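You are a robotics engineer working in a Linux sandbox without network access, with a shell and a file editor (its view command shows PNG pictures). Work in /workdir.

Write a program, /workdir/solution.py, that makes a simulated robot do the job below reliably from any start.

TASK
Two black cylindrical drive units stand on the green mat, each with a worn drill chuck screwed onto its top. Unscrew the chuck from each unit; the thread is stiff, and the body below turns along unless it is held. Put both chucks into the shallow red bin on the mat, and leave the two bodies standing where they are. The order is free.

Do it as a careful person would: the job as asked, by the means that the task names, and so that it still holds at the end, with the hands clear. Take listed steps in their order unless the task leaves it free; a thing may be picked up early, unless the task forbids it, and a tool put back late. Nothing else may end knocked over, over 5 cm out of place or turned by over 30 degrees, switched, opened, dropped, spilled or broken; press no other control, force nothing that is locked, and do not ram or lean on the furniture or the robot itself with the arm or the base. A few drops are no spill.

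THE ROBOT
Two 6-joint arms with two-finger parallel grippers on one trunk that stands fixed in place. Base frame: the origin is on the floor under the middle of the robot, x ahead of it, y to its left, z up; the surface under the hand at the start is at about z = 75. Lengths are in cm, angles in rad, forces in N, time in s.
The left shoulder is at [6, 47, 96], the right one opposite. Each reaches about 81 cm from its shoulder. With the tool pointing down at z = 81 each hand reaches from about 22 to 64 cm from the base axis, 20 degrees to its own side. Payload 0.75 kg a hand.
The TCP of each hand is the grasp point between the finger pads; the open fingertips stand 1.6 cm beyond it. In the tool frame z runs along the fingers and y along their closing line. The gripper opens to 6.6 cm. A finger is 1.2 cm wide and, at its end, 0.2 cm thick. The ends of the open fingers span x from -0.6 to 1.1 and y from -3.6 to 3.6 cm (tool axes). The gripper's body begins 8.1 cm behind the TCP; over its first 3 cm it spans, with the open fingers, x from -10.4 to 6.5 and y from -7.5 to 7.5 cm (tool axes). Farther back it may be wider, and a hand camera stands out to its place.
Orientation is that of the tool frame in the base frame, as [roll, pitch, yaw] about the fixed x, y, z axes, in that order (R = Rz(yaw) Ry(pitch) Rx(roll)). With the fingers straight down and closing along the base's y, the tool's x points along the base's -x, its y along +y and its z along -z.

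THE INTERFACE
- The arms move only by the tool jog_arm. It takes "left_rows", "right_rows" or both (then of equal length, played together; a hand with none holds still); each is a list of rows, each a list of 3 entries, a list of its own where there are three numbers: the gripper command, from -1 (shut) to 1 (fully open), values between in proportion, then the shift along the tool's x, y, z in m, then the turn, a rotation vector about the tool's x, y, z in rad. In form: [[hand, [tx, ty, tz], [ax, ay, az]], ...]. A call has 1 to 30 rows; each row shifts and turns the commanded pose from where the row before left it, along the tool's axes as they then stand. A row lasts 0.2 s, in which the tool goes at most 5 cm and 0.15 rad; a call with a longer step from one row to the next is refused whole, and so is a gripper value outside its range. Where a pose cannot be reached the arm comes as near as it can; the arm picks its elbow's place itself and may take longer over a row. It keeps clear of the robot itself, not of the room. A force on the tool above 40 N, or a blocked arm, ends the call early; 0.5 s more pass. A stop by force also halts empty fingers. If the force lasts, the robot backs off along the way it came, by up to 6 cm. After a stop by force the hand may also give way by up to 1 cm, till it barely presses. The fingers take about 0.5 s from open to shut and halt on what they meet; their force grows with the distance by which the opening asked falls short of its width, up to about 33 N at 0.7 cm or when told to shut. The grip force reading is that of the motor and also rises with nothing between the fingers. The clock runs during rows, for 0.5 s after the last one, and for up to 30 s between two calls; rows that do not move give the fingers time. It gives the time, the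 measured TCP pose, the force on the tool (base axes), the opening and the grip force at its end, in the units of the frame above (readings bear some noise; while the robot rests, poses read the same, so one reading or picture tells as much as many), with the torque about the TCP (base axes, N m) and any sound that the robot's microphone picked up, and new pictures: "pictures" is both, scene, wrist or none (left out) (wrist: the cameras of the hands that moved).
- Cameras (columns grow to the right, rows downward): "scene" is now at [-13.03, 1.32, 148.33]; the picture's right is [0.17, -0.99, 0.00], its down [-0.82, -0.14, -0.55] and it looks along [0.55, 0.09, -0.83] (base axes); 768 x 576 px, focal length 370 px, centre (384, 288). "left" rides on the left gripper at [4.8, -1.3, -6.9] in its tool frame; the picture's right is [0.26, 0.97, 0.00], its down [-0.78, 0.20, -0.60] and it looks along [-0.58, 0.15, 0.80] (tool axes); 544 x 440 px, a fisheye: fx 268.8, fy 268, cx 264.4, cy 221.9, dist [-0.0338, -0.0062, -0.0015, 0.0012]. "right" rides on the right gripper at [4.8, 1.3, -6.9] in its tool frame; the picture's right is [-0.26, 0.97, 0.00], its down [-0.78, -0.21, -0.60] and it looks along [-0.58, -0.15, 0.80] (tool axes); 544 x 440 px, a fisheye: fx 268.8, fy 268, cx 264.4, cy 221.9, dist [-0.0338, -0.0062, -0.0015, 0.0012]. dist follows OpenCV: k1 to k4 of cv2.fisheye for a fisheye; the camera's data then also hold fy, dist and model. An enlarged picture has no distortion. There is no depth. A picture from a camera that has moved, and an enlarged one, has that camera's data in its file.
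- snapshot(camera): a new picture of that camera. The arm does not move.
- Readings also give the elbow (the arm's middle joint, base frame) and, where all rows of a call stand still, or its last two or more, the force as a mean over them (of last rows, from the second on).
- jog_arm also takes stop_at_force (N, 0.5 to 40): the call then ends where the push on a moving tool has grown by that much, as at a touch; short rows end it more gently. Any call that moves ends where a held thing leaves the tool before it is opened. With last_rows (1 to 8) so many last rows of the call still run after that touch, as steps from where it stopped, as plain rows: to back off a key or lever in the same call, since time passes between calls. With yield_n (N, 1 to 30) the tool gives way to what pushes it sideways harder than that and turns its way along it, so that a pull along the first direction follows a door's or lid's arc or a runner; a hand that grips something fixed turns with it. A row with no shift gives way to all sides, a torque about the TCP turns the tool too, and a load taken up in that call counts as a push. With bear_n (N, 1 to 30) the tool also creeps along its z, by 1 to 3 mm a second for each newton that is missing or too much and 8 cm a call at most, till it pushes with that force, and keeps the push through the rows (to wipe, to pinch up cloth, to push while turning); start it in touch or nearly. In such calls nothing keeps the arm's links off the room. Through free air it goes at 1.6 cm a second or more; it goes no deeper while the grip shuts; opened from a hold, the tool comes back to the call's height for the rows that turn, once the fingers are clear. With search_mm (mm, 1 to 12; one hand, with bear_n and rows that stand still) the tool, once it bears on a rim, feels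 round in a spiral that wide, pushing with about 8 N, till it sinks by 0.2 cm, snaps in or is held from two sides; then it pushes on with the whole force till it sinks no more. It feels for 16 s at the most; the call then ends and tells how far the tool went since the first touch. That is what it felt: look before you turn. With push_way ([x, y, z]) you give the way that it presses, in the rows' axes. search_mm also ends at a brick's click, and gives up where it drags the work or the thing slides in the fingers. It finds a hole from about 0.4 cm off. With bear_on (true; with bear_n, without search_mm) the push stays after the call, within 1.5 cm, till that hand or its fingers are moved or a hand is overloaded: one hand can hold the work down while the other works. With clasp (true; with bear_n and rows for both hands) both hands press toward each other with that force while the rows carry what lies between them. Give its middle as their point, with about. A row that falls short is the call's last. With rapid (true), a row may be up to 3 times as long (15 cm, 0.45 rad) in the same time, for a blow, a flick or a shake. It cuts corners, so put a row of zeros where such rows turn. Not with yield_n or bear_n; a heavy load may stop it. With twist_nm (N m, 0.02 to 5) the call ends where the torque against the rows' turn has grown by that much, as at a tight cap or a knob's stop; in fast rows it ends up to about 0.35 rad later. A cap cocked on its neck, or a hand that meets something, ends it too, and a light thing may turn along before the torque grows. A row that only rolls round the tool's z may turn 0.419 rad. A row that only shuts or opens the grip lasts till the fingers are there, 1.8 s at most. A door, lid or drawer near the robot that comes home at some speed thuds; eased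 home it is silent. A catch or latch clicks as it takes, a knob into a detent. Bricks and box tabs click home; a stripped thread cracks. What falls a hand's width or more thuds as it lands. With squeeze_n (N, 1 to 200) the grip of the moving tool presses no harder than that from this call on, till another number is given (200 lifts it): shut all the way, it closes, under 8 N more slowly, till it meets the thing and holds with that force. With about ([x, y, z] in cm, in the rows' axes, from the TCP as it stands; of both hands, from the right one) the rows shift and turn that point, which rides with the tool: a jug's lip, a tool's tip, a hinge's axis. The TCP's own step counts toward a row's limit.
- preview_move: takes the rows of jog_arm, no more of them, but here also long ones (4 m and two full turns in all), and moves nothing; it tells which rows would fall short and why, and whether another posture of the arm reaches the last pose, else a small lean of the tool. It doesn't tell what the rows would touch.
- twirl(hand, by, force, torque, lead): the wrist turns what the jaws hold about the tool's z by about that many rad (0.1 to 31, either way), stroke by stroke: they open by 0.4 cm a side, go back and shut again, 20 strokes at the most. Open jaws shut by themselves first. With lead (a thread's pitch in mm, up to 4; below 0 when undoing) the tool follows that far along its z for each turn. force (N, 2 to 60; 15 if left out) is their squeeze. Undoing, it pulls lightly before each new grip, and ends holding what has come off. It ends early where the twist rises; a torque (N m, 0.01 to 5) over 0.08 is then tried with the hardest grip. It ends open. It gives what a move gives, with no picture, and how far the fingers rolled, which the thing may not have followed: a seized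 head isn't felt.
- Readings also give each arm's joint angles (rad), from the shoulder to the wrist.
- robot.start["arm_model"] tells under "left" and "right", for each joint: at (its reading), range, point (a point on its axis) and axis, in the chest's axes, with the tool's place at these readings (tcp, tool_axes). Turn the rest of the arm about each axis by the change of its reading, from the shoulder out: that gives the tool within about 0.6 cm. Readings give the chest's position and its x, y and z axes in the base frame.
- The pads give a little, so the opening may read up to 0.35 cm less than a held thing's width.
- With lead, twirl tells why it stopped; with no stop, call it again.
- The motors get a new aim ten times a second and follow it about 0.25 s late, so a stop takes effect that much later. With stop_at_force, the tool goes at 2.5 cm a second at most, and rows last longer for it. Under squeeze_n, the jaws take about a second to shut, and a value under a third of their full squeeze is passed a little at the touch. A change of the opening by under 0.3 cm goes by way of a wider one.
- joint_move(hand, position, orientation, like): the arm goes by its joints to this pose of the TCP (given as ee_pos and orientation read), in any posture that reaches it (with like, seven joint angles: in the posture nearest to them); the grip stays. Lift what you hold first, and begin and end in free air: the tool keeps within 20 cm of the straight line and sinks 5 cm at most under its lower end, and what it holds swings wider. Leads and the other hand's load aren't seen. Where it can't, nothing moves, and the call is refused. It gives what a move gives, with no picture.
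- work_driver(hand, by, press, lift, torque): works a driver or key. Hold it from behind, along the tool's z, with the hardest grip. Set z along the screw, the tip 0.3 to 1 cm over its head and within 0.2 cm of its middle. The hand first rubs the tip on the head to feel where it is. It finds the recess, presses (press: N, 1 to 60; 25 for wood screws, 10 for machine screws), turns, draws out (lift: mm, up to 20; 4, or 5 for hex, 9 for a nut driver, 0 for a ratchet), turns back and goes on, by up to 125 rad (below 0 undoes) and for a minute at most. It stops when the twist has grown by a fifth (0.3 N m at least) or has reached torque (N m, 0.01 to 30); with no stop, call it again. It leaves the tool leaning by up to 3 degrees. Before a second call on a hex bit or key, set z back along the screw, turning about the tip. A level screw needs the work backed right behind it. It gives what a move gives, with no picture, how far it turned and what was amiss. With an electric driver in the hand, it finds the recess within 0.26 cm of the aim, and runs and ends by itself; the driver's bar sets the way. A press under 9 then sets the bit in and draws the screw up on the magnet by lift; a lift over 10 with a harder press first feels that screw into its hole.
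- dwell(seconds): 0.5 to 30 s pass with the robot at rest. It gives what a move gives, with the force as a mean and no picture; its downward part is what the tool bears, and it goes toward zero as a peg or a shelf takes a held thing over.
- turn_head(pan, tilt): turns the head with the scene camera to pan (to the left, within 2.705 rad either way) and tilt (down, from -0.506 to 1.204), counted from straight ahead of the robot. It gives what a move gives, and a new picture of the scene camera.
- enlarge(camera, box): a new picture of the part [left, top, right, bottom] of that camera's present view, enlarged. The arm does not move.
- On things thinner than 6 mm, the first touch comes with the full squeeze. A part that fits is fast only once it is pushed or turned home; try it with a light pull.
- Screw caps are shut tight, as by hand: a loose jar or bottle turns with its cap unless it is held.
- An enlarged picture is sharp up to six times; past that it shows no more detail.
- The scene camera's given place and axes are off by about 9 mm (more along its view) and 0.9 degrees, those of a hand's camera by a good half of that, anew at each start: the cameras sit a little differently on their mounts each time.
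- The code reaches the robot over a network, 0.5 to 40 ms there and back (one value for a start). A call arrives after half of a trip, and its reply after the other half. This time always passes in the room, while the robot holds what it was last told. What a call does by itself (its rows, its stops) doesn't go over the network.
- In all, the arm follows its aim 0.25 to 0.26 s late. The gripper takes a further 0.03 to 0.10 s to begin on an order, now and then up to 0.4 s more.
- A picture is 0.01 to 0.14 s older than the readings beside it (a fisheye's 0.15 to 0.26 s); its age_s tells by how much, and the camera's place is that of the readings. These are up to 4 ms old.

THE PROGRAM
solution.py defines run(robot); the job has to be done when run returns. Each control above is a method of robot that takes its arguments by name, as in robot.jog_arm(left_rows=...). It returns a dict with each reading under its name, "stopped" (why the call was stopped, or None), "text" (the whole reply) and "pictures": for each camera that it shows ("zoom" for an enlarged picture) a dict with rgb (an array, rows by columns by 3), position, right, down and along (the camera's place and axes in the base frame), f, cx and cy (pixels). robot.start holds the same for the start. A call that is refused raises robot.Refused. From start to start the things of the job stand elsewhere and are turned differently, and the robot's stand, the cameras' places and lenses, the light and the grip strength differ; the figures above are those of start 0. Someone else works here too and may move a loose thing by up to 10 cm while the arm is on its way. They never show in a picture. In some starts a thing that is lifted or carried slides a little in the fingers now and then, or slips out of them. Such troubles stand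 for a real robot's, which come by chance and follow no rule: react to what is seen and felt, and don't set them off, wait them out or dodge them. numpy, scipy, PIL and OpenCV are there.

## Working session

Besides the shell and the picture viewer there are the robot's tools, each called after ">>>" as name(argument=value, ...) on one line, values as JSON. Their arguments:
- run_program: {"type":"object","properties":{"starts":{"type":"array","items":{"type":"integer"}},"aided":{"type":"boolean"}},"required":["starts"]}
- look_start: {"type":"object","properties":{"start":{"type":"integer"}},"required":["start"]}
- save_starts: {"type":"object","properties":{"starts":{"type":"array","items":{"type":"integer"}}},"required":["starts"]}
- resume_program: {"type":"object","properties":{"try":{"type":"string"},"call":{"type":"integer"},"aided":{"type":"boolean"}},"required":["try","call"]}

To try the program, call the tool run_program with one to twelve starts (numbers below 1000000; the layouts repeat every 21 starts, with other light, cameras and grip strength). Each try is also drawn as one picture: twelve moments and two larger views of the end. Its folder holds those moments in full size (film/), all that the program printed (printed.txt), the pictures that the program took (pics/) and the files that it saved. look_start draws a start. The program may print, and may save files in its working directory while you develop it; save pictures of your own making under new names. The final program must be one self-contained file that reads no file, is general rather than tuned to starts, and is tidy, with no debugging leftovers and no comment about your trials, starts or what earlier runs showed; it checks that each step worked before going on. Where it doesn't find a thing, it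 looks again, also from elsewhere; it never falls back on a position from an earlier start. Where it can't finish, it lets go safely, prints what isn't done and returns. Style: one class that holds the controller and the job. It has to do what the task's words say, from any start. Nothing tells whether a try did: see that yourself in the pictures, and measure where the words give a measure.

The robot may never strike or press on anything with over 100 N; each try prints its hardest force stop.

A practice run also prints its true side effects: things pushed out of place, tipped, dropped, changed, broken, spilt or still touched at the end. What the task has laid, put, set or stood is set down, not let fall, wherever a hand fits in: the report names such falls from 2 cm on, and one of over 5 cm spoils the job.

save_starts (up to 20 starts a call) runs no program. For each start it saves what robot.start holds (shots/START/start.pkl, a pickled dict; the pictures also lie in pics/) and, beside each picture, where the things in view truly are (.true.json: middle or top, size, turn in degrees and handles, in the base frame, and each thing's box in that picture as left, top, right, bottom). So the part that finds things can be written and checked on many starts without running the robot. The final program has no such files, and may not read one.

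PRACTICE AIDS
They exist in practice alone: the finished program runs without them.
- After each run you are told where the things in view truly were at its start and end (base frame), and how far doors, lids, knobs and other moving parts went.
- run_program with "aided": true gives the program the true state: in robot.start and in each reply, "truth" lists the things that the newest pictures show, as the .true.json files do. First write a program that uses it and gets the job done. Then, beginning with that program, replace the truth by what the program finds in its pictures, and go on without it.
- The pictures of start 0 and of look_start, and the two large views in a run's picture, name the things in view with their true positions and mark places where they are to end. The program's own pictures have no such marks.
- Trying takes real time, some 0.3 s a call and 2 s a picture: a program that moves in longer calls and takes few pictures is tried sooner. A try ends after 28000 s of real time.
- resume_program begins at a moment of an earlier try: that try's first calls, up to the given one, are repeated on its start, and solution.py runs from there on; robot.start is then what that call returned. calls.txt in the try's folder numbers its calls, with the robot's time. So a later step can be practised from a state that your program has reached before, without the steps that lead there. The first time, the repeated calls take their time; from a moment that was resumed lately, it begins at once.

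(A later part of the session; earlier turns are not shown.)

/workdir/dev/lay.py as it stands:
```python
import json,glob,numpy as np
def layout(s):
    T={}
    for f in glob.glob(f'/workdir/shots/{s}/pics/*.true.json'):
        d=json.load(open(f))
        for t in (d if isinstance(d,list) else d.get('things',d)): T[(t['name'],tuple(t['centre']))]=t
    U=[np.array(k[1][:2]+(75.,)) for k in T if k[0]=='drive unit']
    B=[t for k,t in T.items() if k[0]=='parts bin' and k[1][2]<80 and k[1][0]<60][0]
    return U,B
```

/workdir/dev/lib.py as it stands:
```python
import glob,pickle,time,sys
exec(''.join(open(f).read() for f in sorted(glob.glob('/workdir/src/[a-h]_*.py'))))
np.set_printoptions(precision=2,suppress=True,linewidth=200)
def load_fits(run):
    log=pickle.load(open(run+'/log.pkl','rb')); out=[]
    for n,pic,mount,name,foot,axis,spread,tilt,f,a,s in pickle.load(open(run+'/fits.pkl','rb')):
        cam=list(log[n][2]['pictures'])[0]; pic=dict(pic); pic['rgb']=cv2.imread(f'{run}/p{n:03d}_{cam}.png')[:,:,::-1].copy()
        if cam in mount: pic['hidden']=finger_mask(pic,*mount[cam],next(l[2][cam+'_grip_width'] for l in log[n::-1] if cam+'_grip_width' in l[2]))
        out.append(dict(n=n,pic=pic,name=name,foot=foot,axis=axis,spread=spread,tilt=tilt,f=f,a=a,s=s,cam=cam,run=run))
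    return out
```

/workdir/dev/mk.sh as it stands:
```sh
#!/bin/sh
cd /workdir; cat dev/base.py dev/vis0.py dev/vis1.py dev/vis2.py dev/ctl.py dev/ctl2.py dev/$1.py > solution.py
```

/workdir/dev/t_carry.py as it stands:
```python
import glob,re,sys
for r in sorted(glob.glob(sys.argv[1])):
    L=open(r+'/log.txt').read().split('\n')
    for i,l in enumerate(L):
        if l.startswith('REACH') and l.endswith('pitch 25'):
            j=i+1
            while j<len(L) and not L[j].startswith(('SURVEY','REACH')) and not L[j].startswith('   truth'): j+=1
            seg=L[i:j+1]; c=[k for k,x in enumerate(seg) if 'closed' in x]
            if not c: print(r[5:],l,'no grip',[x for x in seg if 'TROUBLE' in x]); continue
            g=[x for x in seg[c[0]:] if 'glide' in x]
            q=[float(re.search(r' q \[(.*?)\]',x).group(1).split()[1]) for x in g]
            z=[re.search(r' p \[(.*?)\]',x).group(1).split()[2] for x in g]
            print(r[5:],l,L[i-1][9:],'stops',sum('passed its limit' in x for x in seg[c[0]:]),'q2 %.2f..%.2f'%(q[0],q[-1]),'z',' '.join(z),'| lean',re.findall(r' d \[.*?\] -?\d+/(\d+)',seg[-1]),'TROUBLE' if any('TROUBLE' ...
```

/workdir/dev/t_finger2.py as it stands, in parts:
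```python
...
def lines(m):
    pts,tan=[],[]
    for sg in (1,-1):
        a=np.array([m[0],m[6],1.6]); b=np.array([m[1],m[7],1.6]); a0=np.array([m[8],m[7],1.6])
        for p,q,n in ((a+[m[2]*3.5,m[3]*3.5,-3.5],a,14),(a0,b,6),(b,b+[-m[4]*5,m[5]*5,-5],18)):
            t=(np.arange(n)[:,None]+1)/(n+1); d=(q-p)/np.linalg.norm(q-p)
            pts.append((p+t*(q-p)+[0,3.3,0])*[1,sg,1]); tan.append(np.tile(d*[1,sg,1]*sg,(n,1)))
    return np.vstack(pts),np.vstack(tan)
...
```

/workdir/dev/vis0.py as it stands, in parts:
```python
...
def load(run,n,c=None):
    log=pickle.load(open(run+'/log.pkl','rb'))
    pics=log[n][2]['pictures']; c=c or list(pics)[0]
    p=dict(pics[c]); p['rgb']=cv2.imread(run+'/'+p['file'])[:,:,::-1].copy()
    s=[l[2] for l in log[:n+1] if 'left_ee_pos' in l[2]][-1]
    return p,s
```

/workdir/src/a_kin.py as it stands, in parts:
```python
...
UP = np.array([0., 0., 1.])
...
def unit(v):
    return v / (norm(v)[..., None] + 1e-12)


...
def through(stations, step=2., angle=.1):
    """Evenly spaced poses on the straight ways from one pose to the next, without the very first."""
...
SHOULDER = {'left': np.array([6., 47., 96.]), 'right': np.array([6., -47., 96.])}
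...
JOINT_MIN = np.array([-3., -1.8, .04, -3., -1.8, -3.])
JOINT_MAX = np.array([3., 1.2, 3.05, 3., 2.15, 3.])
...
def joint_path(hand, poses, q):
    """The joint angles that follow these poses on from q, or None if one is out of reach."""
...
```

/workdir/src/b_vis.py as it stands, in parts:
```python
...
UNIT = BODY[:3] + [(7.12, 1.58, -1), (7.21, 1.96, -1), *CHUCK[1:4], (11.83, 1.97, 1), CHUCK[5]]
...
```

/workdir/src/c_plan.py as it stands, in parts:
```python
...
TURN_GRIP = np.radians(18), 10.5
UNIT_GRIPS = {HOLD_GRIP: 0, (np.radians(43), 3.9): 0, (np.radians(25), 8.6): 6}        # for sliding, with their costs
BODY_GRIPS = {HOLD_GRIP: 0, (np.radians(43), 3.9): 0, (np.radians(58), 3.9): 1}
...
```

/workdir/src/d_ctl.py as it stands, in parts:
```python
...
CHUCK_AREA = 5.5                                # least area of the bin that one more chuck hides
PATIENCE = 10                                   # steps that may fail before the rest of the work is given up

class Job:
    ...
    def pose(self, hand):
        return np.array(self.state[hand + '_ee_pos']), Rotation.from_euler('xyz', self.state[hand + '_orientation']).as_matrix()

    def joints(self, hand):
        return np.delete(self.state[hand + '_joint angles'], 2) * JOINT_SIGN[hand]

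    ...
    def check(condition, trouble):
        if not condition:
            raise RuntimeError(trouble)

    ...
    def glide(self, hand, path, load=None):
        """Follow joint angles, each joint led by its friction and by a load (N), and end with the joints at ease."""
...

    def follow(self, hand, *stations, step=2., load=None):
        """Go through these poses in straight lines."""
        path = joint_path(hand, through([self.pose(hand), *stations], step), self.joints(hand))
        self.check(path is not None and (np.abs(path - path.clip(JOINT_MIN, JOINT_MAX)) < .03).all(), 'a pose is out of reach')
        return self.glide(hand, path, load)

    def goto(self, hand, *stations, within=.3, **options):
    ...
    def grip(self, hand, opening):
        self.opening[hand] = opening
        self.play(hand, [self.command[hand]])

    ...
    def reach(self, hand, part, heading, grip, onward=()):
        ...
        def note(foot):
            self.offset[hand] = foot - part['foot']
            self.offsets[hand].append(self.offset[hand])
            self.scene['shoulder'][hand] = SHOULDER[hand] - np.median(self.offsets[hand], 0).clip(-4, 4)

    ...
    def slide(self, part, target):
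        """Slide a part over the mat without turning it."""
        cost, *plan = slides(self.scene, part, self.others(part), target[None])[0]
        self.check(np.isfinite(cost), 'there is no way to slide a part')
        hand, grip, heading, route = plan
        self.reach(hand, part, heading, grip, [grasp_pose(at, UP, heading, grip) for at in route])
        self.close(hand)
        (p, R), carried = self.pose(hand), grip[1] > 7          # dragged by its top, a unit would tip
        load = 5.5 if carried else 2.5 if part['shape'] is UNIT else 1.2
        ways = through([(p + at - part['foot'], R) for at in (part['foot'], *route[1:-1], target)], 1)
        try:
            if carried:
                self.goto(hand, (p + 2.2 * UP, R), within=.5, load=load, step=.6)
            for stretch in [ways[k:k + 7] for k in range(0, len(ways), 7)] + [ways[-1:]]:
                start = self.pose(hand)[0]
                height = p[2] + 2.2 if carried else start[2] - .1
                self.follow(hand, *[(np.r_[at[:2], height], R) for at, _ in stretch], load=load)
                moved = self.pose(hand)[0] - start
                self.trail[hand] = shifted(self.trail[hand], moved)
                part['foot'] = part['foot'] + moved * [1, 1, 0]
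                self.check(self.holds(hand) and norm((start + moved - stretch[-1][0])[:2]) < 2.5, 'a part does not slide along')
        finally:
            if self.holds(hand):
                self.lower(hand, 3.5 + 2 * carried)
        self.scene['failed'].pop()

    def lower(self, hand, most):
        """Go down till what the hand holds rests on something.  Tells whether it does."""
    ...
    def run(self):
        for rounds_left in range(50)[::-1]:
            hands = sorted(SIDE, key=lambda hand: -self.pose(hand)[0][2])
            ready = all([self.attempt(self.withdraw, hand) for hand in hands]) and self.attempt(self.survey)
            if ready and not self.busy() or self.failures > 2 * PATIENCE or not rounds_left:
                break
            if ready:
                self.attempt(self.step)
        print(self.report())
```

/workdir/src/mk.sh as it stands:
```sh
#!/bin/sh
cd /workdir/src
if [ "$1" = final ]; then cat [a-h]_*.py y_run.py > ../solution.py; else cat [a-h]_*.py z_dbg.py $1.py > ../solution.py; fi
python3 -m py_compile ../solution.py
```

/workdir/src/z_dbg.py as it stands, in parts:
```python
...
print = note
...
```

```bash
cd /workdir; grep -A28 "REACH 194" runs/026_start44/log.txt | sed 's/array//g' | cut -c1-200 | tail -19; python3 - <<'EOF'
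import pickle,numpy as np
np.set_printoptions(precision=2,suppress=True,linewidth=200)
log=pickle.load(open('/workdir/runs/026_start44/log.pkl','rb'))
for n in (206,207,208,209):
    print(n,len(log[n][1]['left_rows']),log[n][2]['left_ft_force']); print(np.array([r[1]+r[2] for r in log[n][1]['left_rows']])*100)
EOF
```

```text
  offset [2.22 0.19 0.98] [2.22 0.19 0.98]
  closed left 3.8
  glide 205 l t380 p [55.3 14.  87.5] miss [-0.03 -0.08  0.37] qmiss [  1  -4   5 -19   9  -1] tau [ 0.4 -3.3 -2. ] q [ 0.76  1.5  -1.59  0.97  2.22] w 3.8
  glide 206 l t382 p [55.2  8.3 87.4] miss [-0.13 -0.54  0.21] qmiss [-9  0 -6 -5  0 -6] tau [ 0.5 -2.7  0.2] q [ 0.81  1.39 -1.6   0.88  2.14] w 3.8
  glide 207 l t385 p [55.1  3.3 87.2] miss [-0.26 -0.32  0.09] qmiss [-5 -1 -5  8  2 -8] tau [ 0.6 -1.3 -2.5] q [ 0.88  1.25 -1.57  0.8   2.05] w 3.8
   >> 208 jog_arm stopped in row 7 (left hand): the force on the tool passed its limit at 40 N (the readings are from after the stop); the commanded pose is now the measured one
  glide 208 l t387 p [52.3  1.2 85.2] miss [ 0.45  1.1  -2.01] qmiss [ 23  32  -8  30  17 -10] tau [ 0.3 -0.3 -1.9] q [ 0.88  1.32 -1.64  0.74  2.1 ] w 3.8
   >> 209 jog_arm stopped in row 4 (left hand): the force on the tool passed its limit at 40 N (the readings are from after the stop); the commanded pose is now the measured one
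  glide 209 l t388 p [50.9 -0.3 84.9] miss [ 2.56  3.1  -2.29] qmiss [ 79  51 -32  78  63 -28] tau [ 1.9  0.2 -0.8] q [ 0.88  1.34 -1.69  0.72  2.14] w 3.8
TROUBLE 209 a part does not slide along
   truth 210 d [50.1, 0.3, 78.6] -55/1 k [50.2, 0.3, 85.5] -55/1 p [40.9, 13.3, 77.2] -95/0 d [55.5, -5.4, 78.6] -90/0 k [41.8, 18.4, 77.3] 127/90
  glide 211 l t390 p [51.2 -0.3 84.9] miss [ 0.35 -0.03  1.12] qmiss [  4 -14  -2 -11   4   2] tau [-2.4 -0.2  0.8] q [ 0.89  1.33 -1.72  0.72  2.17] w 3.8
A step failed: a part does not slide along
  glide 212 l t391 p [51.2 -0.3 84.9] miss [-0.05 -0.04 -0.04] qmiss [ -1  -2  -7  31  -7 -23] tau [1.1 0.8 0.5] q [ 0.88  1.32 -1.69  0.72  2.14] w 3.8
  glide 214 l t395 p [49.8 13.1 92.8] miss [-0.02  0.14 -0.17] qmiss [ 4  3  2 -4  6  6] tau [0.5 0.1 0. ] q [ 0.5   1.43 -0.62  0.92  1.21] w 6.57
  glide 215 l t401 p [ 33.6  35.5 119.9] miss [-0.5   0.56  0.48] qmiss [ 35 -28   9 -31  10  30] tau [-0.3  0.9 -1.1] q [-0.73  2.06 -0.65  0.92  1.24] w 6.57
   fit 219 U foot [52.32 -0.17 71.84] moved [ 3.24  0.45 -3.16] tilt [0. 0.] score 0.51
   fit 220 U foot [53.56 -5.73 71.57] moved [-0.69 -0.03 -3.43] tilt [-0.  0.] score 0.03
   fit 220 B foot [57.39 -5.98 71.75] moved [ 3.15 -0.28 -3.25] tilt [0. 0.] score 0.59
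206 10 [7.5, -4.4, -5.6]
[[ 1.47 -0.64  1.56  1.79  3.83 -0.42]
 [-0.6   0.09  0.69 -1.12 -1.65 -1.47]
 [-0.27 -0.15  0.69  0.03 -0.04 -0.05]
 [-0.27 -0.15  0.69  0.04 -0.04 -0.05]
 [-0.27 -0.15  0.69  0.04 -0.04 -0.05]
 [-0.27 -0.15  0.69  0.04 -0.04 -0.05]
 [-0.27 -0.15  0.69  0.04 -0.04 -0.05]
 [ 0.    0.    0.   -0.    0.   -0.  ]
 [ 0.    0.    0.    0.    0.    0.  ]
 [-0.79  0.   -0.57  0.28 -0.29  2.68]]
207 10 [-11.4, 5.0, -2.1]
[[ 0.9  -0.22  1.1   0.63  2.09 -0.24]
 [-0.28 -0.13  0.69  0.01 -0.04 -0.03]
 [-0.28 -0.13  0.69  0.01 -0.04 -0.03]
 [-0.28 -0.13  0.69  0.01 -0.04 -0.03]
 [-0.28 -0.13  0.69  0.01 -0.04 -0.03]
 [-0.28 -0.13  0.69  0.01 -0.04 -0.03]
 [-0.28 -0.13  0.69  0.01 -0.03 -0.03]
 [ 0.    0.    0.    0.    0.    0.  ]
 [ 0.    0.    0.    0.    0.    0.  ]
 [-1.13  0.24 -0.6  -0.6  -1.88  1.  ]]
208 10 [-9.7, 5.5, 0.1]
[[-1.89 -0.61 -0.07 -1.48 -1.96  1.78]
 [-0.18 -0.58  0.37  0.01 -0.04 -0.08]
 [-0.18 -0.58  0.37  0.01 -0.04 -0.08]
 [-0.18 -0.58  0.37  0.01 -0.04 -0.08]
 [-0.18 -0.58  0.37  0.01 -0.04 -0.08]
 [-0.18 -0.58  0.37  0.01 -0.04 -0.08]
 [-0.18 -0.58  0.37  0.01 -0.03 -0.08]
 [ 0.    0.    0.    0.    0.    0.  ]
 [ 0.    0.    0.    0.    0.    0.  ]
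 [ 1.4  -0.02  0.29  1.09  1.52 -1.47]]
209 11 [-6.8, 0.3, 0.8]
[[-3.48 -0.64 -0.29 -1.86 -3.78  3.02]
 [-1.22 -0.57  0.26 -0.56 -1.31  0.7 ]
 [-0.18 -0.58  0.36  0.01 -0.01 -0.04]
 [-0.18 -0.58  0.36  0.01 -0.01 -0.04]
 [-0.18 -0.58  0.36  0.01 -0.01 -0.04]
 [-0.18 -0.58  0.36  0.01 -0.01 -0.04]
 [-0.18 -0.58  0.36  0.01 -0.01 -0.04]
 [-0.18 -0.58  0.36  0.01 -0.01 -0.04]
 [ 0.    0.    0.    0.    0.    0.  ]
 [ 0.    0.    0.    0.    0.    0.  ]
 [ 1.36 -0.    0.33  1.04  1.51 -1.3 ]]
```

```bash
cd /workdir; cat dev/t_plan.py; grep -E "SURVEY|SLIDE|REACH|UNSCREW|DELIVER|FETCH|TROUBLE|offset" runs/026_start42/log.txt | sed 's/array//g' | cut -c1-150 | head -40
```

```text
exec(open('/workdir/dev/lib.py').read()); sys.path.insert(0,'/workdir/dev')
from lay import layout
SH={2:67,3:68,4:70,5:66,6:59,7:57,8:66,9:60,10:64,11:70,12:70,13:68,14:66}
def transfer(scene,hand,way):
    worst=9
    for q in postures(hand,*way[0]):
        P=[forward(hand,k) for k in np.linspace(np.r_[PARK[hand][:3],q[3:]],q,20)]; p,R=(np.array(c) for c in zip(*P)); c=arm_balls(SHOULDER[hand],p,R)[0]
        d=np.hypot((scene['shelf']-c[...,0]).clip(0),(np.abs(c[...,2]-111.5)-3).clip(0))-RADII; worst=min(worst,d.min(),(c[...,2]-RADII).min()-88)
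    return worst
def simulate(U,at,yaw,ymax=60,shelf=57):
    far=max(69,max(u[0] for u in U)+6)
    scene=dict(bin=dict(at=at,yaw=yaw),shoulder=SHOULDER,failed=[],leeway=0.,shelf=shelf,contents=np.zeros((0,3)),mat=lambda f:np.minimum.reduce([ymax-f[...,1],f[...,0]-30,far-f[...,0]]))
    parts=[dict(foot=u.copy(),home=u.copy(),shape=UNIT) for u in U]; out=[]; t0=time.time()
    for _ in range(16):
        due=(lambda p:p['shape'] is UNIT) if any(p['shape'] is UNIT for p in parts) else (lambda p:norm(p['foot']-p['home'])>NEAR)
        if not any(map(due,parts)): return True,out,time.time()-t0
        c,p,moves=next_errand(scene,parts,due,errand)
        if np.isinf(c): out.append('STUCK'); break
        for m,tg in moves[:1]:
            o=[k for k in parts if k is not m]; pl=slides(scene,m,o,tg[None])[0]
            if np.isinf(pl[0]): out.append('LOST'); return False,out,time.time()-t0
            out.append('%d>(%.0f,%.0f)%s%d/%d c%.0f'%(m is parts[1],tg[0],tg[1],pl[1][0],np.degrees(pl[2][0]).round(),np.degrees(pl[3]).round(),pl[0])); out.append('T%.1f'%transfer(scene,pl[1],way_in(scene,m['foot'],pl[3],pl[2]))); m['foot']=tg
        if not moves:
            pl=setups(scene,p['foot'][None],[k for k in parts if k is not p])[0]
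            out.append('[W%d %s%d %d:%d c%.0f'%(p is parts[1],pl[1][0],*np.degrees([pl[2],*pl[3]]).round(),pl[0])); p['shape']=BODY
            out.append('T%.1f/%.1f'%(transfer(scene,pl[1],way_in(scene,p['foot'],pl[2],HOLD_GRIP)),transfer(scene,OTHER[pl[1]],way_in(scene,p['foot'],pl[3][0],TURN_GRIP))))
            T=OTHER[pl[1]]; poses=through(way_in(scene,p['foot'],pl[3][0],TURN_GRIP)+[grasp_pose(p['foot'],UP,a,TURN_GRIP) for a in np.linspace(*pl[3],4)]+[grasp_pose(p['foot']+3.3*UP,UP,max(pl[3]),TURN_GRIP)])
            path=min((joint_path(T,poses,q) for q in postures(T,*poses[0])),key=lambda z:max(strain(z),0)+.01*np.abs(z[:,3]).max())
            balls=np.c_[arm_balls(SHOULDER[pl[1]],*grasp_pose(p['foot'],UP,pl[2],HOLD_GRIP))[0],RADII]
            t1=time.time(); c,way=delivery(scene,T,path[-1],0,parts,balls,bin_places(scene))
            out.append('s%.2f D%.0f'%(strain(path),c))
            if way:
                out.append('p%.0f r%.0f]'%(np.degrees(np.arcsin(-way[-1][1][2,2])),way[0][0][2]-75))
                l=(way[-1][0]-at)@about_z(yaw); scene['contents']=lattice(l[0]+np.arange(-2.4,2.5,.4),l[1]+np.arange(-2.4,2.5,.4),3.).reshape(-1,3)
    return False,out,time.time()-t0
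if __name__=='__main__':
  for s in (map(int,sys.argv[1:]) if sys.argv[1:] else range(21)):
    U,B=layout(s); ok,out,t=simulate(U,np.r_[B['centre'][:2],MAT],np.radians(B['yaw']),17 if s==5 else 55,SH.get(s,max(57,max(u[0] for u in U)-2))-2.5)
    print(s,ok,'%.0fs'%t,*out,flush=True)
SURVEY 6 bin [39.19  8.46] 49 contents 0 0 ('U', ([58.46, -4.27]), ([58.46, -4.27])) ('U', ([58.67,  4.66]), ([58.67,  4.66]))
SLIDE 6 [58.46 -4.27] [47.5 -7.5]
REACH 6 right heading 60 pitch 24
  offset [-1.2   2.27  0.76] [-1.2   2.27  0.76]
SURVEY 30 bin [39.14  8.46] 229 contents 0 0 ('U', ([47.62, -7.02]), ([58.46, -4.27])) ('U', ([58.68,  4.66]), ([58.67,  4.66]))
UNSCREW 30
REACH 30 right heading 105 pitch 24
  offset [ 0.14  0.26 -1.44] [ 0.14  0.26 -1.44]
REACH 40 left heading -75 pitch 18
  offset [ 1.63 -0.54  0.32] [ 1.63 -0.54  0.32]
DELIVER 141
SURVEY 165 bin [39.1  8.4] 49 contents 103 1 ('B', ([47.7 , -6.95]), ([58.46, -4.27])) ('U', ([58.68,  4.66]), ([58.67,  4.66]))
SLIDE 165 [47.7  -6.95] [ 55. -18.]
REACH 165 right heading 60 pitch 24
  offset [-1.06  1.94  1.14] [-1.06  1.94  1.14]
SURVEY 190 bin [39.07  8.41] 49 contents 103 1 ('B', ([ 54.96, -17.66]), ([58.46, -4.27])) ('U', ([58.68,  4.66]), ([58.67,  4.66]))
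UNSCREW 190
REACH 190 right heading 60 pitch 24
TROUBLE 193 the part is out of the right hand's reach
SURVEY 200 bin [39.19  8.47] 49 contents 101 1 ('B', ([ 54.96, -17.67]), ([58.46, -4.27])) ('U', ([58.68,  4.66]), ([58.67,  4.66]))
SLIDE 200 [58.68  4.66] [ 41.5 -10.5]
REACH 200 right heading 30 pitch 25
TROUBLE 203 the part is out of the right hand's reach
SURVEY 210 bin [39.14  8.46] 49 contents 103 1 ('B', ([ 54.96, -17.67]), ([58.46, -4.27])) ('U', ([58.68,  4.66]), ([58.67,  4.66]))
UNSCREW 210
REACH 210 right heading 55 pitch 24
TROUBLE 213 the part is out of the right hand's reach
SURVEY 220 bin [39.11  8.41] 49 contents 104 1 ('B', ([ 54.96, -17.67]), ([58.46, -4.27])) ('U', ([58.68,  4.66]), ([58.67,  4.66]))
SLIDE 220 [ 54.96 -17.67] [ 58. -24.]
REACH 220 right heading -30 pitch 24
  offset [1.15 2.02 0.04] [1.15 2.02 0.04]
SURVEY 243 bin [39.12  8.42] 49 contents 105 1 ('B', ([ 58.23, -23.61]), ([58.46, -4.27])) ('U', ([58.68,  4.66]), ([58.67,  4.66]))
SLIDE 243 [58.68  4.66] [55.  -1.5]
REACH 243 left heading -70 pitch 25
  offset [ 1.26 -0.45  0.29] [ 1.26 -0.45  0.29]
TROUBLE 258 the left hand does not get to its pose
SURVEY 269 bin [39.08  8.4 ] 229 contents 103 1 ('B', ([ 58.23, -23.62]), ([58.46, -4.27])) ('U', ([58.57,  4.78]), ([58.67,  4.66]))
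SLIDE 269 [58.57  4.78] [56.5  0. ]
REACH 269 left heading -60 pitch 25
  offset [ 1.31 -0.49  0.36] [ 1.31 -0.49  0.36]
```

```bash
cd /workdir; for n in 190 200 210; do grep -A5 "REACH $n" runs/026_start42/log.txt | cut -c1-200; done; grep -h -B6 -E "TROUBLE (35|49) " runs/026_start45/log.txt | cut -c1-200;  grep -h -B8 -E "TROUBLE 439" runs/026_start42/log.txt | cut -c1-200; grep -c "out of" runs/02[1245]*/printed.txt | grep -v ":0"
```

```text
REACH 190 right heading 60 pitch 24
  glide 192 r t398 p [50.7 -7.2 93.9] miss [ 0.1   0.26 -0.67] qmiss [ 3 16 -6  1 -5  6] tau [-0.2 -0.5 -0.2] q [ 0.53  1.32  0.33  0.74 -0.57] w 6.59
   fit 193 U foot [61.08  5.4  75.54] moved [2.96 0.95 1.93] tilt [-3.9  1.6] score 0.53
   fit 193 U foot [64.38 27.43 74.7 ] moved [-0.46 -0.36 -0.84] tilt [-4.2  1. ] score 0.00
TROUBLE 193 the part is out of the right hand's reach
   truth 194 d [59.9, 4.7, 78.6] -162/0 k [59.9, 4.7, 85.5] -162/0 p [39.7, 8.3, 77.3] -131/0 d [56.4, -18.1, 78.6] -160/0 k [44.3, 12.1, 77.4] -63/90
REACH 200 right heading 30 pitch 25
  glide 202 r t425 p [45.9 -1.8 94.7] miss [-0.09  0.38 -0.58] qmiss [  9  12   3 -22 -15  30] tau [-0.4 -0.1  1.3] q [ 0.54  1.29 -0.34  0.76  0.58] w 6.59
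   fit 203 U foot [60.36  7.32 76.57] moved [1.95 2.49 2.27] tilt [-2.1 -0.3] score 0.45
   fit 203 U foot [64.08 29.64 76.57] moved [ 0. -0. -0.] tilt [-2.1 -0.3] score 0.00
TROUBLE 203 the part is out of the right hand's reach
   truth 204 d [59.9, 4.7, 78.6] -162/0 k [59.9, 4.7, 85.5] -162/0 p [39.7, 8.3, 77.3] -131/0 d [56.4, -18.1, 78.6] -160/0 k [44.3, 12.1, 77.4] -63/90
REACH 210 right heading 55 pitch 24
  glide 212 r t452 p [50.6 -6.1 95.5] miss [-0.04  0.41 -0.47] qmiss [  9  15  -9 -10   0  12] tau [-0.5 -0.3 -1.5] q [ 0.53  1.28  0.22  0.76 -0.38] w 6.59
   fit 213 U foot [60.78  6.11 75.87] moved [1.67 1.26 0.85] tilt [-3.3  0.5] score 0.52
   fit 213 U foot [63.76 28.71 76.16] moved [-0.79  0.25  0.29] tilt [-3.8  0.4] score 0.03
TROUBLE 213 the part is out of the right hand's reach
   truth 214 d [59.9, 4.7, 78.6] -162/0 k [59.9, 4.7, 85.5] -162/0 p [39.7, 8.3, 77.3] -131/0 d [56.4, -18.1, 78.6] -160/0 k [44.3, 12.1, 77.4] -63/90
SURVEY 32 bin [39.15  2.56] 249 contents 0 0 ('U', array([53.26,  4.11]), array([53.25,  4.1 ])) ('U', array([61.27, 26.92]), array([53.26, 16.85]))
UNSCREW 32
REACH 32 right heading 85 pitch 24
  glide 34 r t92 p [51.7 -9.8 95.3] miss [ 0.19  0.02 -0.73] qmiss [ -7  19  -4  16  -1 -15] tau [0.2 0.  0.4] q [ 0.62  1.14  0.57  1.09 -1.16] w 6.62
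   fit 35 U foot [55.18  5.04 74.4 ] moved [ 2.14  1.06 -0.6 ] tilt [1.6 1. ] score 0.55
   fit 35 U foot [ 47.17 -17.77  74.4 ] moved [ 0.  0. -0.] tilt [1.6 1. ] score 0.00
TROUBLE 35 the part is out of the right hand's reach
--
   fit 45 U foot [55.3   5.11 74.4 ] moved [ 1.3   0.68 -0.3 ] tilt [1.7 1.1] score 0.56
   fit 45 U foot [ 47.29 -17.71  74.4 ] moved [ 0. -0. -0.] tilt [1.7 1.1] score 0.00
  glide 46 r t123 p [54.2 -2.7 83.8] miss [ 0.03 -0.01 -0.3 ] qmiss [-1  8 -2  3  0 -6] tau [ 0.2 -0.9  0.8] q [ 0.93  1.24  1.52  0.77 -1.96] w 6.62
   fit 47 U foot [55.43  5.69 75.16] moved [0.07 0.33 0.76] tilt [ 1.2 -0.9] score 0.46
  glide 48 r t126 p [54.7  1.7 81.3] miss [-0.22  0.05 -0.35] qmiss [ 2  2  5 -4 -1 11] tau [-1.   0.5 -1.1] q [ 1.09  1.02  1.53  0.74 -1.89] w 6.62
   fit 49 U foot [55.34  5.64 75.12] moved [-0.09 -0.08 -0.04] tilt [ 1.3 -1.1] score 0.35
TROUBLE 49 a pose is out of reach
SLIDE 433 [ 58.23 -23.62] [58.46 -4.27]
REACH 433 right heading 60 pitch 24
  glide 435 r t885 p [ 52.4 -34.8  96.1] miss [ 0.5  -0.1  -0.15] qmiss [ -4  14 -12   9  -6 -10] tau [-0.   0.3  0.6] q [ 0.24  1.72  0.65  0.92 -1.32] w 6.55
   fit 436 B foot [ 60.83 -25.37  74.31] moved [ 1.74 -2.56 -0.99] tilt [-2.6  3.2] score 0.46
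   fit 436 B foot [ 60.46 -54.36  74.31] moved [ 0. -0. -0.] tilt [-2.6  3.2] score 0.00
  glide 437 r t890 p [ 56.2 -31.4  84.2] miss [-0.17  0.46  0.17] qmiss [ 9 -5  4  3 -1 -3] tau [ 0.   0.  -0.3] q [ 0.64  1.86  1.72  0.89 -2.49] w 6.55
  glide 438 r t891 p [ 56.2 -32.   83.8] miss [-0.16 -0.19 -0.21] qmiss [ -6   4   3 -11   4  11] tau [ 0.3  0.1 -1.2] q [ 0.64  1.85  1.71  0.9  -2.48] w 6.55
   fit 439 B foot [ 61.94 -29.43  74.7 ] moved [ 1.02 -4.07  0.39] tilt [-3.5  3.1] score 0.00
TROUBLE 439 the right hand has lost sight of its part
runs/021_start0/printed.txt:1
runs/021_start10/printed.txt:2
runs/021_start6/printed.txt:1
runs/021_start7/printed.txt:1
runs/022_start13/printed.txt:1
runs/022_start6/printed.txt:5
runs/022_start7/printed.txt:1
runs/024_start21/printed.txt:5
runs/024_start26/printed.txt:2
runs/024_start29/printed.txt:2
runs/024_start34/printed.txt:2
runs/024_start35/printed.txt:2
runs/024_start38/printed.txt:3
runs/025_start22/printed.txt:10
runs/025_start23/printed.txt:4
runs/025_start29/printed.txt:2
runs/025_start31/printed.txt:2
runs/025_start34/printed.txt:2
runs/025_start40/printed.txt:3
```

```bash
cd /workdir; grep -E "truth (43[0-9]|44[0-9]|47[0-9])" runs/026_start42/log.txt | cut -c1-170; python3 - <<'EOF'
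p='src/d_ctl.py'; s=open(p).read()
def rep(a,b):
    global s
    assert s.count(a)==1,(s.count(a),a); s=s.replace(a,b)
rep("self.scene['shoulder'][hand] = SHOULDER[hand] - np.median(self.offsets[hand], 0).clip(-4, 4)",
    "usual = (np.median(self.offsets[hand], 0) + self.offset[hand]) / 2\n            self.scene['shoulder'][hand] = SHOULDER[hand] - usual.clip(-4, 4)")
rep("PATIENCE = 10 ","PATIENCE = 15 ")
rep("range(50)[::-1]","range(70)[::-1]")
a=s.index("        (p, R), carried = self.pose(hand)"); b=s.index("                moved = self.pose(hand)[0] - start")
s=s[:a]+"""        (p, R), lifted = self.pose(hand), grip[1] > 7           # dragged by its top, a unit would tip
        ways, size = through([(p + at - part['foot'], R) for at in (part['foot'], *route[1:-1], target)], 1), 2 if lifted else 7
        try:
            for stretch in [[(p, R)]] * 2 * lifted + [ways[k:k + size] for k in range(0, len(ways), size)] + [ways[-1:]]:
                start = self.pose(hand)[0]
                if lifted:
                    self.carry(hand, stretch[-1][0] + 2 * UP, R)
                else:
                    self.follow(hand, *[(np.r_[at[:2], start[2] - .1], R) for at, _ in stretch], load=2.5 if part['shape'] is UNIT else 1.2)
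"""+s[b:]
rep("""                self.lower(hand, 3.5 + 2 * carried)
        self.scene['failed'].pop()
""","""                self.lower(hand, 6.5 if lifted else 3.5)
        self.scene['failed'].pop()

    def carry(self, hand, p, R):
        \"\"\"A short step with a lifted unit.  The shoulder lifts by itself, as with the elbow's friction it would read as a crash.\"\"\"
        goal = self.plan(hand, [(p, R)])[0]
        if goal[1] < self.joints(hand)[1] - .008:
            self.glide(hand, [np.where(np.arange(6) == 1, goal, self.joints(hand))], 5.7)
            goal[1] = self.joints(hand)[1]
        self.glide(hand, [goal], 5.7)
""")
rep('''    def follow(self, hand, *stations, step=2., load=None):
        """Go through these poses in straight lines."""
        path = joint_path(hand, through([self.pose(hand), *stations], step), self.joints(hand))
        self.check(path is not None and (np.abs(path - path.clip(JOINT_MIN, JOINT_MAX)) < .03).all(), 'a pose is out of reach')
        return self.glide(hand, path, load)
''','''    def plan(self, hand, poses):
        """The joint angles for these poses."""
        path = joint_path(hand, poses, self.joints(hand))
        self.check(path is not None and (np.abs(path - path.clip(JOINT_MIN, JOINT_MAX)) < .03).all(), 'a pose is out of reach')
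        return path

    def follow(self, hand, *stations, step=2., load=None):
        """Go through these poses in straight lines."""
        return self.glide(hand, self.plan(hand, through([self.pose(hand), *stations], step)), load)
''')
open(p,'w').write(s)
p='src/c_plan.py'; s=open(p).read()
rep("(np.radians(25), 8.6): 6} ","(np.radians(25), 8.6): 12}")
open(p,'w').write(s)
EOF
src/mk.sh x3; grep -B1 "REACH 194" runs/026_start44/log.txt | head; grep "SURVEY 194" runs/026_start44/log.txt | cut -c1-100; sed -n 186,197p runs/026_start44/calls.txt | cut -c1-100; cat src/x2.py | head -30
```

```text
   truth 433 d [59.8, 5.4, 78.6] -161/0 k [59.8, 5.4, 85.5] -160/0 p [39.7, 8.3, 77.3] -131/0 d [59.9, -24.2, 78.6] -160/0 k [44.3, 12.1, 77.4] -63/90
   truth 440 d [59.8, 5.4, 78.6] -161/0 k [59.8, 5.4, 85.5] -160/0 p [39.7, 8.3, 77.3] -131/0 d [56.5, -30.9, 78.6] -160/0 k [44.3, 12.1, 77.4] -63/90
   truth 448 d [59.8, 5.4, 78.6] -161/0 k [59.8, 5.4, 85.5] -160/0 p [39.7, 8.3, 77.3] -131/0 d [56.5, -30.9, 78.6] -160/0 k [44.3, 12.1, 77.4] -63/90
   truth 478 d [59.8, 5.4, 78.6] -161/0 k [59.8, 5.4, 85.5] -160/0 p [39.7, 8.3, 77.3] -131/0 d [60.0, -4.7, 78.6] -160/0 k [44.3, 12.1, 77.4] -63/90
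SLIDE 194 [53.49 13.7 ] [40.  -7.5]
REACH 194 left heading -80 pitch 25
SURVEY 194 bin [40.49 12.66] 85 contents 93 1 ('B', array([54.24, -5.7 ]), array([54.67, -5.76])) ('
186 333.3 s joint_move
187 336.4 s jog_arm
188 341.7 s jog_arm
189 345.9 s joint_move
190 346.8 s jog_arm
191 347.9 s turn_head
192 348.0 s enlarge
193 349.5 s enlarge
194 350.9 s enlarge
195 359.8 s joint_move
196 365.2 s jog_arm
197 365.2 s snapshot
def park(x,h):
    x.travel(h,np.array([.1*(1 if h=='right' else -1),-.35,1.7,0,1.5,0]))
def grasp_pose(f,a,az,pitch,h,back=0,up=0):
    R=leaning(a)@pointing(az,pitch); return f+(h+up)*a-back*R[:,2]-.3*R[:,0],R
def approach(x,hand,f,az,pitch,h,extra=()):
    a=UP; st=[grasp_pose(f,a,az,pitch,h,12,4),grasp_pose(f,a,az,pitch,h,5),grasp_pose(f,a,az,pitch,h)]+[grasp_pose(f,a,z,pitch,h) for z in extra]
    best=None
    for q in postures(hand,*st[0]):
        path=joint_path(hand,[z for u,v in zip(st,st[1:]) for z in between(u,v,3)],q); s=strain(path); note('strain',s,q)
        s=max(s,0)*10+np.abs(path[:,3]).max()
        if best is None or s<best[0]: best=s,q
    x.travel(hand,best[1]); x.call('dwell',seconds=.5)
    f,a,s=x.look(hand,UNIT,f,a,2.5,.06)
    for back,up,sp in ((9,1.5,.9),(4.5,.3,.6)):
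        x.goto(hand,grasp_pose(f,a,az,pitch,h,back,up),within=.5); f,a,s=x.look(hand,UNIT,f,a,sp,.025)
        if s<.15: raise Trouble('lost')
    x.goto(hand,grasp_pose(f,a,az,pitch,h),step=1)
    return x.look(hand,UNIT,f,a,.4,.02)[:2]
def experiment(x):
    for h in OTHER: note('cal',x.calibrate(h,x.robot.start['pictures'][h]))
    for h in OTHER: park(x,h)
    x.call('turn_head',pan=0.,tilt=.8)
    tray,things=x.true_scene(); t=min(things,key=lambda t:norm(t['foot'][:2]-[50,0])); rad=np.radians
    H,T='right','left'
    approach(x,H,t['foot'],rad(80),rad(23),4.); x.grip(H,-1); x.tr(near=t['foot'])
    a0,a1,pt,ht=rad(-92),rad(-47),rad(15),10.8
    f,a=approach(x,T,t['foot'],a0,pt,ht,[a1]); x.zoom(t['foot']+7*UP,15)
    for k in range(40):
        x.opening[T]=-1; x.play(T,[x.command[T]]); w=x.width(T)
        arc=[grasp_pose(f,a,z,pt,ht) for z in np.linspace(a0,a1,10)]
```

>>> run_program(starts=[42,44,52,34,31], aided=true)

```text
start 42: the program ran to its end; ended at 924 s after 483 calls; force stops 2, the hardest at 40 N; side effects: none; picture: runs/027_start42/film.png
truly, at the start (base frame, cm): drive unit middle [59.9, 4.7, 78.6], turned -162.0 degrees; keyless chuck middle [59.9, 4.7, 85.5], turned -162.0 degrees; parts bin middle [39.7, 8.3, 77.3], turned -131.0 degrees; drive unit middle [59.8, -4.4, 78.6], turned -159.0 degrees; keyless chuck middle [59.8, -4.4, 85.5], turned -159.0 degrees
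truly, at the end (base frame, cm): drive unit middle [59.9, 4.3, 78.6], turned -166.0 degrees; keyless chuck middle [36.6, 3.4, 77.5], turned 137.0 degrees; parts bin middle [39.6, 8.2, 77.3], turned -131.0 degrees; drive unit middle [60.5, -4.7, 78.6], turned -156.0 degrees; keyless chuck middle [44.4, 12.1, 77.4], turned -61.0 degrees
TROUBLE 198 the part is out of the right hand's reach
Both chucks are in the bin, and the bodies are in their places.
end 484 t920 cpu163

start 44: the program ran to its end; ended at 826 s after 448 calls; force stops 2, the hardest at 40 N; side effects: none; picture: runs/027_start44/film.png
truly, at the start (base frame, cm): drive unit middle [54.6, 14.6, 78.6], turned -55.0 degrees; keyless chuck middle [54.6, 14.6, 85.5], turned -55.0 degrees; parts bin middle [40.9, 13.3, 77.2], turned -95.0 degrees; drive unit middle [55.9, -5.5, 78.6], turned -91.0 degrees; keyless chuck middle [55.9, -5.5, 85.5], turned -91.0 degrees
truly, at the end (base frame, cm): drive unit middle [55.2, 14.2, 78.6], turned -55.0 degrees; keyless chuck middle [42.3, 8.6, 77.4], turned 75.0 degrees; parts bin middle [40.9, 13.3, 77.2], turned -95.0 degrees; drive unit middle [56.0, -5.4, 78.6], turned -92.0 degrees; keyless chuck middle [42.1, 18.4, 77.4], turned 127.0 degrees
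TROUBLE 14 a pose is out of reach
Both chucks are in the bin, and the bodies are in their places.
end 449 t823 cpu120

start 52: the program ran to its end; ended at 1003 s after 523 calls; force stops 4, the hardest at 40 N; side effects: none; picture: runs/027_start52/film.png
truly, at the start (base frame, cm): drive unit middle [63.4, 6.4, 78.6], turned -146.0 degrees; keyless chuck middle [63.4, 6.4, 85.5], turned -146.0 degrees; parts bin middle [41.6, -1.4, 77.2], turned 49.0 degrees; drive unit middle [50.0, -18.6, 78.6], turned 83.0 degrees; keyless chuck middle [50.0, -18.6, 85.5], turned 83.0 degrees
truly, at the end (base frame, cm): drive unit middle [64.1, 5.6, 78.6], turned -148.0 degrees; keyless chuck middle [40.0, -5.2, 77.3], turned -7.0 degrees; parts bin middle [41.6, -1.4, 77.2], turned 49.0 degrees; drive unit middle [50.7, -18.4, 78.6], turned 80.0 degrees; keyless chuck middle [45.9, 2.7, 77.4], turned -106.0 degrees
TROUBLE 460 the right hand has lost sight of its part
Both chucks are in the bin, and the bodies are in their places.
end 524 t999 cpu169

start 34: the program ran to its end; ended at 881 s after 491 calls; force stops 0; side effects: none; picture: runs/027_start34/film.png
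truly, at the start (base frame, cm): drive unit middle [56.6, -5.5, 78.6], turned -114.0 degrees; keyless chuck middle [56.6, -5.5, 85.5], turned -114.0 degrees; parts bin middle [37.9, -15.0, 77.3], turned -64.0 degrees; drive unit middle [58.7, -27.7, 78.6], turned 80.0 degrees; keyless chuck middle [58.7, -27.7, 85.5], turned 80.0 degrees
truly, at the end (base frame, cm): drive unit middle [57.2, -5.0, 78.6], turned -111.0 degrees; keyless chuck middle [39.2, -7.1, 77.4], turned -156.0 degrees; parts bin middle [37.9, -14.8, 77.3], turned -64.0 degrees; drive unit middle [58.7, -27.3, 78.6], turned 80.0 degrees; keyless chuck middle [38.2, -14.5, 77.5], turned -161.0 degrees
Both chucks are in the bin, and the bodies are in their places.
end 492 t877 cpu120

start 31: the program ran to its end; ended at 1167 s after 642 calls; force stops 6, the hardest at 40 N; side effects: none; picture: runs/027_start31/film.png
truly, at the start (base frame, cm): drive unit middle [63.4, 6.4, 78.6], turned -146.0 degrees; keyless chuck middle [63.4, 6.4, 85.5], turned -146.0 degrees; parts bin middle [41.6, -1.4, 77.2], turned 49.0 degrees; drive unit middle [50.0, -18.6, 78.6], turned 83.0 degrees; keyless chuck middle [50.0, -18.6, 85.5], turned 83.0 degrees
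truly, at the end (base frame, cm): drive unit middle [63.7, 6.3, 78.6], turned -145.0 degrees; keyless chuck middle [39.0, -4.7, 77.4], turned -17.0 degrees; parts bin middle [41.6, -1.4, 77.2], turned 49.0 degrees; drive unit middle [51.2, -18.3, 78.6], turned 79.0 degrees; keyless chuck middle [45.5, 3.3, 77.3], turned -99.0 degrees
TROUBLE 609 the left hand has lost sight of its part
Both chucks are in the bin, and the bodies are in their places.
end 643 t1163 cpu176
```

```bash
cd /workdir; python3 dev/t_carry.py 'runs/027*' | cut -c1-420
```

```text
027_start31 REACH 198 left heading -60 pitch 25  [61.47  6.97] [55.  6.] stops 6 q2 1.12..1.43 z 83.4 83.4 83.5 83.4 83.4 83.4 83.4 83.4 83.4 83.6 83.6 83.6 83.7 83.6 83.8 83.7 83.6 | lean ['16', '0'] 
027_start34 REACH 264 right heading 90 pitch 25  [ 57.07 -28.42] [46.   4.5] stops 0 q2 1.24..1.10 z 85. 84. 84.6 86. 84.3 85.9 84.4 85.9 84.8 84.7 84.6 84.5 84.7 85.9 84.6 84.5 84.4 85.2 84.2 84.5 84.8 85.4 84.3 85.1 84.2 85.2 84.5 84.9 84.5 84.8 84.4 85. 84.6 84.8 84.7 84.8 84.9 85. 84.6 84.1 | lean ['0', '1'] 
027_start42 REACH 230 left heading -70 pitch 25  [58.67  4.66] [55.  -1.5] stops 2 q2 1.09..1.09 z 84.4 84.4 84.4 84.4 86.1 86.2 85.3 85.9 86.6 86.5 85.2 85.2 84.6 84.4 | lean ['1', '0'] 
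027_start44 REACH 226 left heading -80 pitch 25  [53.49 13.69] [40.  -7.5] stops 2 q2 1.50..1.48 z 87.6 86.9 86.8 86.9 86.7 86.8 87. 86.8 87.2 86.9 86.9 86.1 86.2 85.5 85.7 85.1 85.3 84.8 85.1 84.9 84.9 84.8 84.8 85.1 85.4 84.8 85. 85. 85.2 85.5 85.8 85.4 86.1 86.3 86.3 84.8 85.2 84.9 86.6 86.7 85.9 85. 84.9 | lean ['1', '0'] 
027_start52 REACH 204 left heading -60 pitch 25  [64.14  7.27] [59.5  0. ] stops 4 q2 1.11..1.12 z 84. 83.6 83.8 83.5 83.6 83.5 83.6 83.5 83.5 83.5 83.5 83.5 83.5 84.3 85.7 86.3 85.9 85.9 | lean ['3', '0'] 
```

```bash
cd /workdir; grep -A42 "REACH 198" runs/027_start31/log.txt | sed 's/array//g;s/(the readings.*//' | cut -c1-170 | tail -31; python3 - <<'EOF'
exec(open('/workdir/dev/lib.py').read())
log=pickle.load(open('/workdir/runs/027_start31/log.pkl','rb'))
for n in range(208,214):
    print(n,len(log[n][1]['left_rows']),log[n][2]['left_ft_force'],log[n][2]['left_wrist_torque']); print(np.array([r[1]+r[2] for r in log[n][1]['left_rows']])*100)
EOF
```

```text
  glide 210 l t414 p [62.6  5.4 83. ] miss [-0.14 -0.02 -0.28] qmiss [ -2   1   1  23  -3 -23] tau [ 0.1  1.2 -1.2] q [ 0.99  1.12 -1.61  0.45  1.93] w 6.58
  glide 211 l t415 p [62.8  5.3 83.4] miss [ 0.01 -0.19  0.14] qmiss [ -2   1   1 -26   2  30] tau [ 1.1 -2.4  0.8] q [ 0.99  1.12 -1.66  0.45  1.98] w 6.58
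  offset [ 1.66 -0.92 -0.55] [ 1.66 -0.92 -0.55]
  closed left 3.89
   >> 213 jog_arm stopped in row 4 (left hand): the force on the tool passed its limit at 40 N 
  glide 213 l t417 p [62.6  5.2 83.4] miss [-0.5   0.09 -2.77] qmiss [-1 41  2 -6  2  6] tau [ 0.7 -0.2 -0.2] q [ 0.99  1.12 -1.66  0.45  1.98] w 3.89
  glide 214 l t419 p [62.5  5.5 83.4] miss [ 0.26 -0.11  0.89] qmiss [-1 -9 -6  2 -2  2] tau [-0.1 -2.3 -0. ] q [ 0.98  1.12 -1.58  0.45  1.9 ] w 3.89
  glide 215 l t420 p [62.4  5.4 83.5] miss [-0.44  0.06 -2.06] qmiss [ -1  28  -2  25   3 -28] tau [-0.5 -5.3 -3.1] q [ 0.98  1.12 -1.56  0.45  1.87] w 3.89
  glide 216 l t421 p [62.7  5.8 83.4] miss [0.25 0.24 0.02] qmiss [  3   0   3 -17  -4  18] tau [-0.6 -5.3 -0.3] q [ 0.98  1.13 -1.6   0.45  1.91] w 3.89
   >> 217 jog_arm stopped in row 3 (left hand): the force on the tool passed its limit at 40 N 
  glide 217 l t422 p [62.6  5.7 83.4] miss [-0.4   0.19 -2.8 ] qmiss [ 0 39  1 -8  0 10] tau [ 0.4 -0.3 -0.2] q [ 0.98  1.13 -1.61  0.45  1.92] w 3.89
  glide 218 l t424 p [62.2  5.2 83.4] miss [0.96 0.58 0.78] qmiss [ 13  -4 -16  21  -8 -11] tau [-0.6 -3.9 -0.3] q [ 0.97  1.14 -1.6   0.42  1.92] w 3.89
   >> 219 jog_arm stopped in row 4 (left hand): the force on the tool passed its limit at 40 N 
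  glide 219 l t425 p [61.6  4.6 83.4] miss [-1.2  -0.33 -4.38] qmiss [-12  60   9 -14   4   7] tau [ 0.1 -0.4  0.4] q [ 0.97  1.15 -1.62  0.43  1.92] w 3.89
  glide 220 l t426 p [61.3  4.7 83.4] miss [1.52 0.48 2.19] qmiss [ 16 -20 -21  -7 -10  13] tau [-0.8 -1.8  2.3] q [ 0.95  1.19 -1.71  0.4   2.02] w 3.89
   >> 221 jog_arm stopped in row 4 (left hand): the force on the tool passed its limit at 40 N 
  glide 221 l t428 p [60.7  4.4 83.4] miss [-1.35  0.02 -5.58] qmiss [-9 72 16  3  3 -4] tau [-0.4  0.3  0.6] q [ 0.94  1.21 -1.71  0.41  2.01] w 3.89
  glide 222 l t429 p [60.   5.  83.6] miss [1.89 0.65 3.08] qmiss [ 22 -32 -20 -22  -3  31] tau [-1.4  0.1  2.3] q [ 0.91  1.28 -1.84  0.41  2.14] w 3.89
   >> 223 jog_arm stopped in row 4 (left hand): the force on the tool passed its limit at 40 N 
  glide 223 l t430 p [59.2  4.4 83.6] miss [-1.55 -0.21 -5.28] qmiss [-14  67  16  14   0 -10] tau [ 0.1 -0.5  0. ] q [ 0.9   1.29 -1.82  0.41  2.13] w 3.89
  glide 224 l t432 p [58.6  5.  83.6] miss [1.79 0.48 2.76] qmiss [ 20 -26 -28   7  -3   5] tau [-2.1  0.3  2.5] q [ 0.87  1.35 -1.91  0.41  2.22] w 3.88
   >> 225 jog_arm stopped in row 4 (left hand): the force on the tool passed its limit at 40 N 
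  glide 225 l t433 p [57.6  4.4 83.7] miss [-1.66 -0.18 -5.18] qmiss [-16  63  22   1  -3  -9] tau [-0.3 -0.9  0.6] q [ 0.86  1.37 -1.91  0.41  2.22] w 3.88
  glide 226 l t434 p [57.1  5.2 83.6] miss [1.51 0.31 2.4 ] qmiss [ 17 -23 -21  -3   3   6] tau [-1.6  0.6  1.7] q [ 0.84  1.43 -2.01  0.42  2.32] w 3.87
  glide 227 l t436 p [56.8  5.2 83.8] miss [-0.58  0.31 -2.42] qmiss [ -2  28  15 -13  -3  14] tau [ 0.1 -6.2 -0.8] q [ 0.82  1.44 -2.02  0.42  2.33] w 3.87
  glide 228 l t437 p [56.1  4.6 83.7] miss [0.11 0.02 0.14] qmiss [  5   0  -6  30   3 -28] tau [-0.1 -3.  -3. ] q [ 0.82  1.44 -1.98  0.42  2.29] w 3.87
  glide 229 l t438 p [56.4  4.3 83.6] miss [ 0.36 -0.3   1.07] qmiss [ -1  -9 -10 -10   0  -4] tau [ 0.  -1.   1.1] q [ 0.84  1.43 -2.03  0.43  2.33] w 3.85
   truth 230 d [57.8, 4.4, 79.1] -146/16 k [56.8, 6.0, 85.7] -146/16 p [41.6, -1.4, 77.2] 49/0 d [51.7, -18.3, 78.6] 80/0 k [45.5, 3.3, 77.3] -99/90
  glide 231 l t440 p [56.4  4.3 83.6] miss [ 0.02 -0.03  0.07] qmiss [-2  0  0 -2 -4  4] tau [-0.3  1.2  1.3] q [ 0.84  1.43 -2.04  0.43  2.33] w 3.85
  glide 233 l t444 p [43.4 17.4 95.8] miss [-0.13  0.05  0.34] qmiss [ -1 -11   3   4   3   1] tau [0.2 0.3 0.8] q [ 0.14  1.87 -0.49  0.63  0.83] w 6.59
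  glide 234 l t450 p [ 37.6  38.9 123.4] miss [-0.26  0.62  0.65] qmiss [ 39 -12  -4 -51  14  40] tau [-0.2  1.3  0.7] q [-0.71  2.05 -0.54  0.64  0.87] w 6.59
208 8 [-13.1, 5.8, 3.9] [0.18, -0.1, 0.28]
[[ 0.31 -0.6   1.5   0.75  0.53  0.42]
 [ 0.03 -0.01  0.88  0.06 -0.31 -0.03]
 [ 0.03 -0.01  0.88  0.06 -0.31 -0.03]
 [ 0.03 -0.    0.88  0.06 -0.31 -0.03]
 [ 0.04 -0.    0.88  0.06 -0.31 -0.03]
 [ 0.    0.    0.   -0.    0.    0.  ]
 [ 0.    0.    0.    0.    0.    0.  ]
 [-0.65  0.25 -0.43 -0.11 -1.22  0.03]]
209 4 [10.0, -6.3, -1.8] [-0.11, 0.04, -0.31]
[[ 0.64  0.31  0.05  0.04  0.91 -0.6 ]
 [ 0.    0.    0.   -0.   -0.    0.  ]
 [ 0.    0.    0.    0.    0.    0.  ]
 [-0.78 -0.37 -0.13  0.06 -0.94  0.56]]
210 4 [-11.4, 6.2, 3.2] [0.12, -0.09, 0.35]
[[ 1.27  0.45  0.39 -1.09  2.33 -0.86]
 [ 0.    0.    0.    0.   -0.   -0.  ]
 [ 0.    0.    0.    0.    0.    0.  ]
 [-0.81 -0.4  -0.2   0.81 -1.29  0.44]]
211 4 [11.6, -8.8, -5.5] [0.1, -0.03, 0.29]
[[-1.33  0.51 -0.42 -0.6  -3.27  0.83]
 [ 0.    0.    0.   -0.   -0.   -0.  ]
 [ 0.    0.    0.    0.    0.    0.  ]
 [ 0.73 -0.41  0.17  0.31  1.83 -0.35]]
212 1 [2.8, -0.4, -0.1] [-0.28, 0.0, -0.22]
[[0. 0. 0. 0. 0. 0.]]
213 5 [-1.1, -0.8, -0.3] [-0.11, 0.02, -0.06]
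[[-3.28  0.42 -1.09 -1.04 -4.69  1.3 ]
 [-3.32  0.47 -0.93 -1.04 -4.69  1.3 ]
 [ 0.    0.    0.   -0.   -0.   -0.  ]
 [ 0.    0.    0.    0.    0.    0.  ]
 [ 1.5   0.2   0.38 -0.05  1.63 -0.99]]
```

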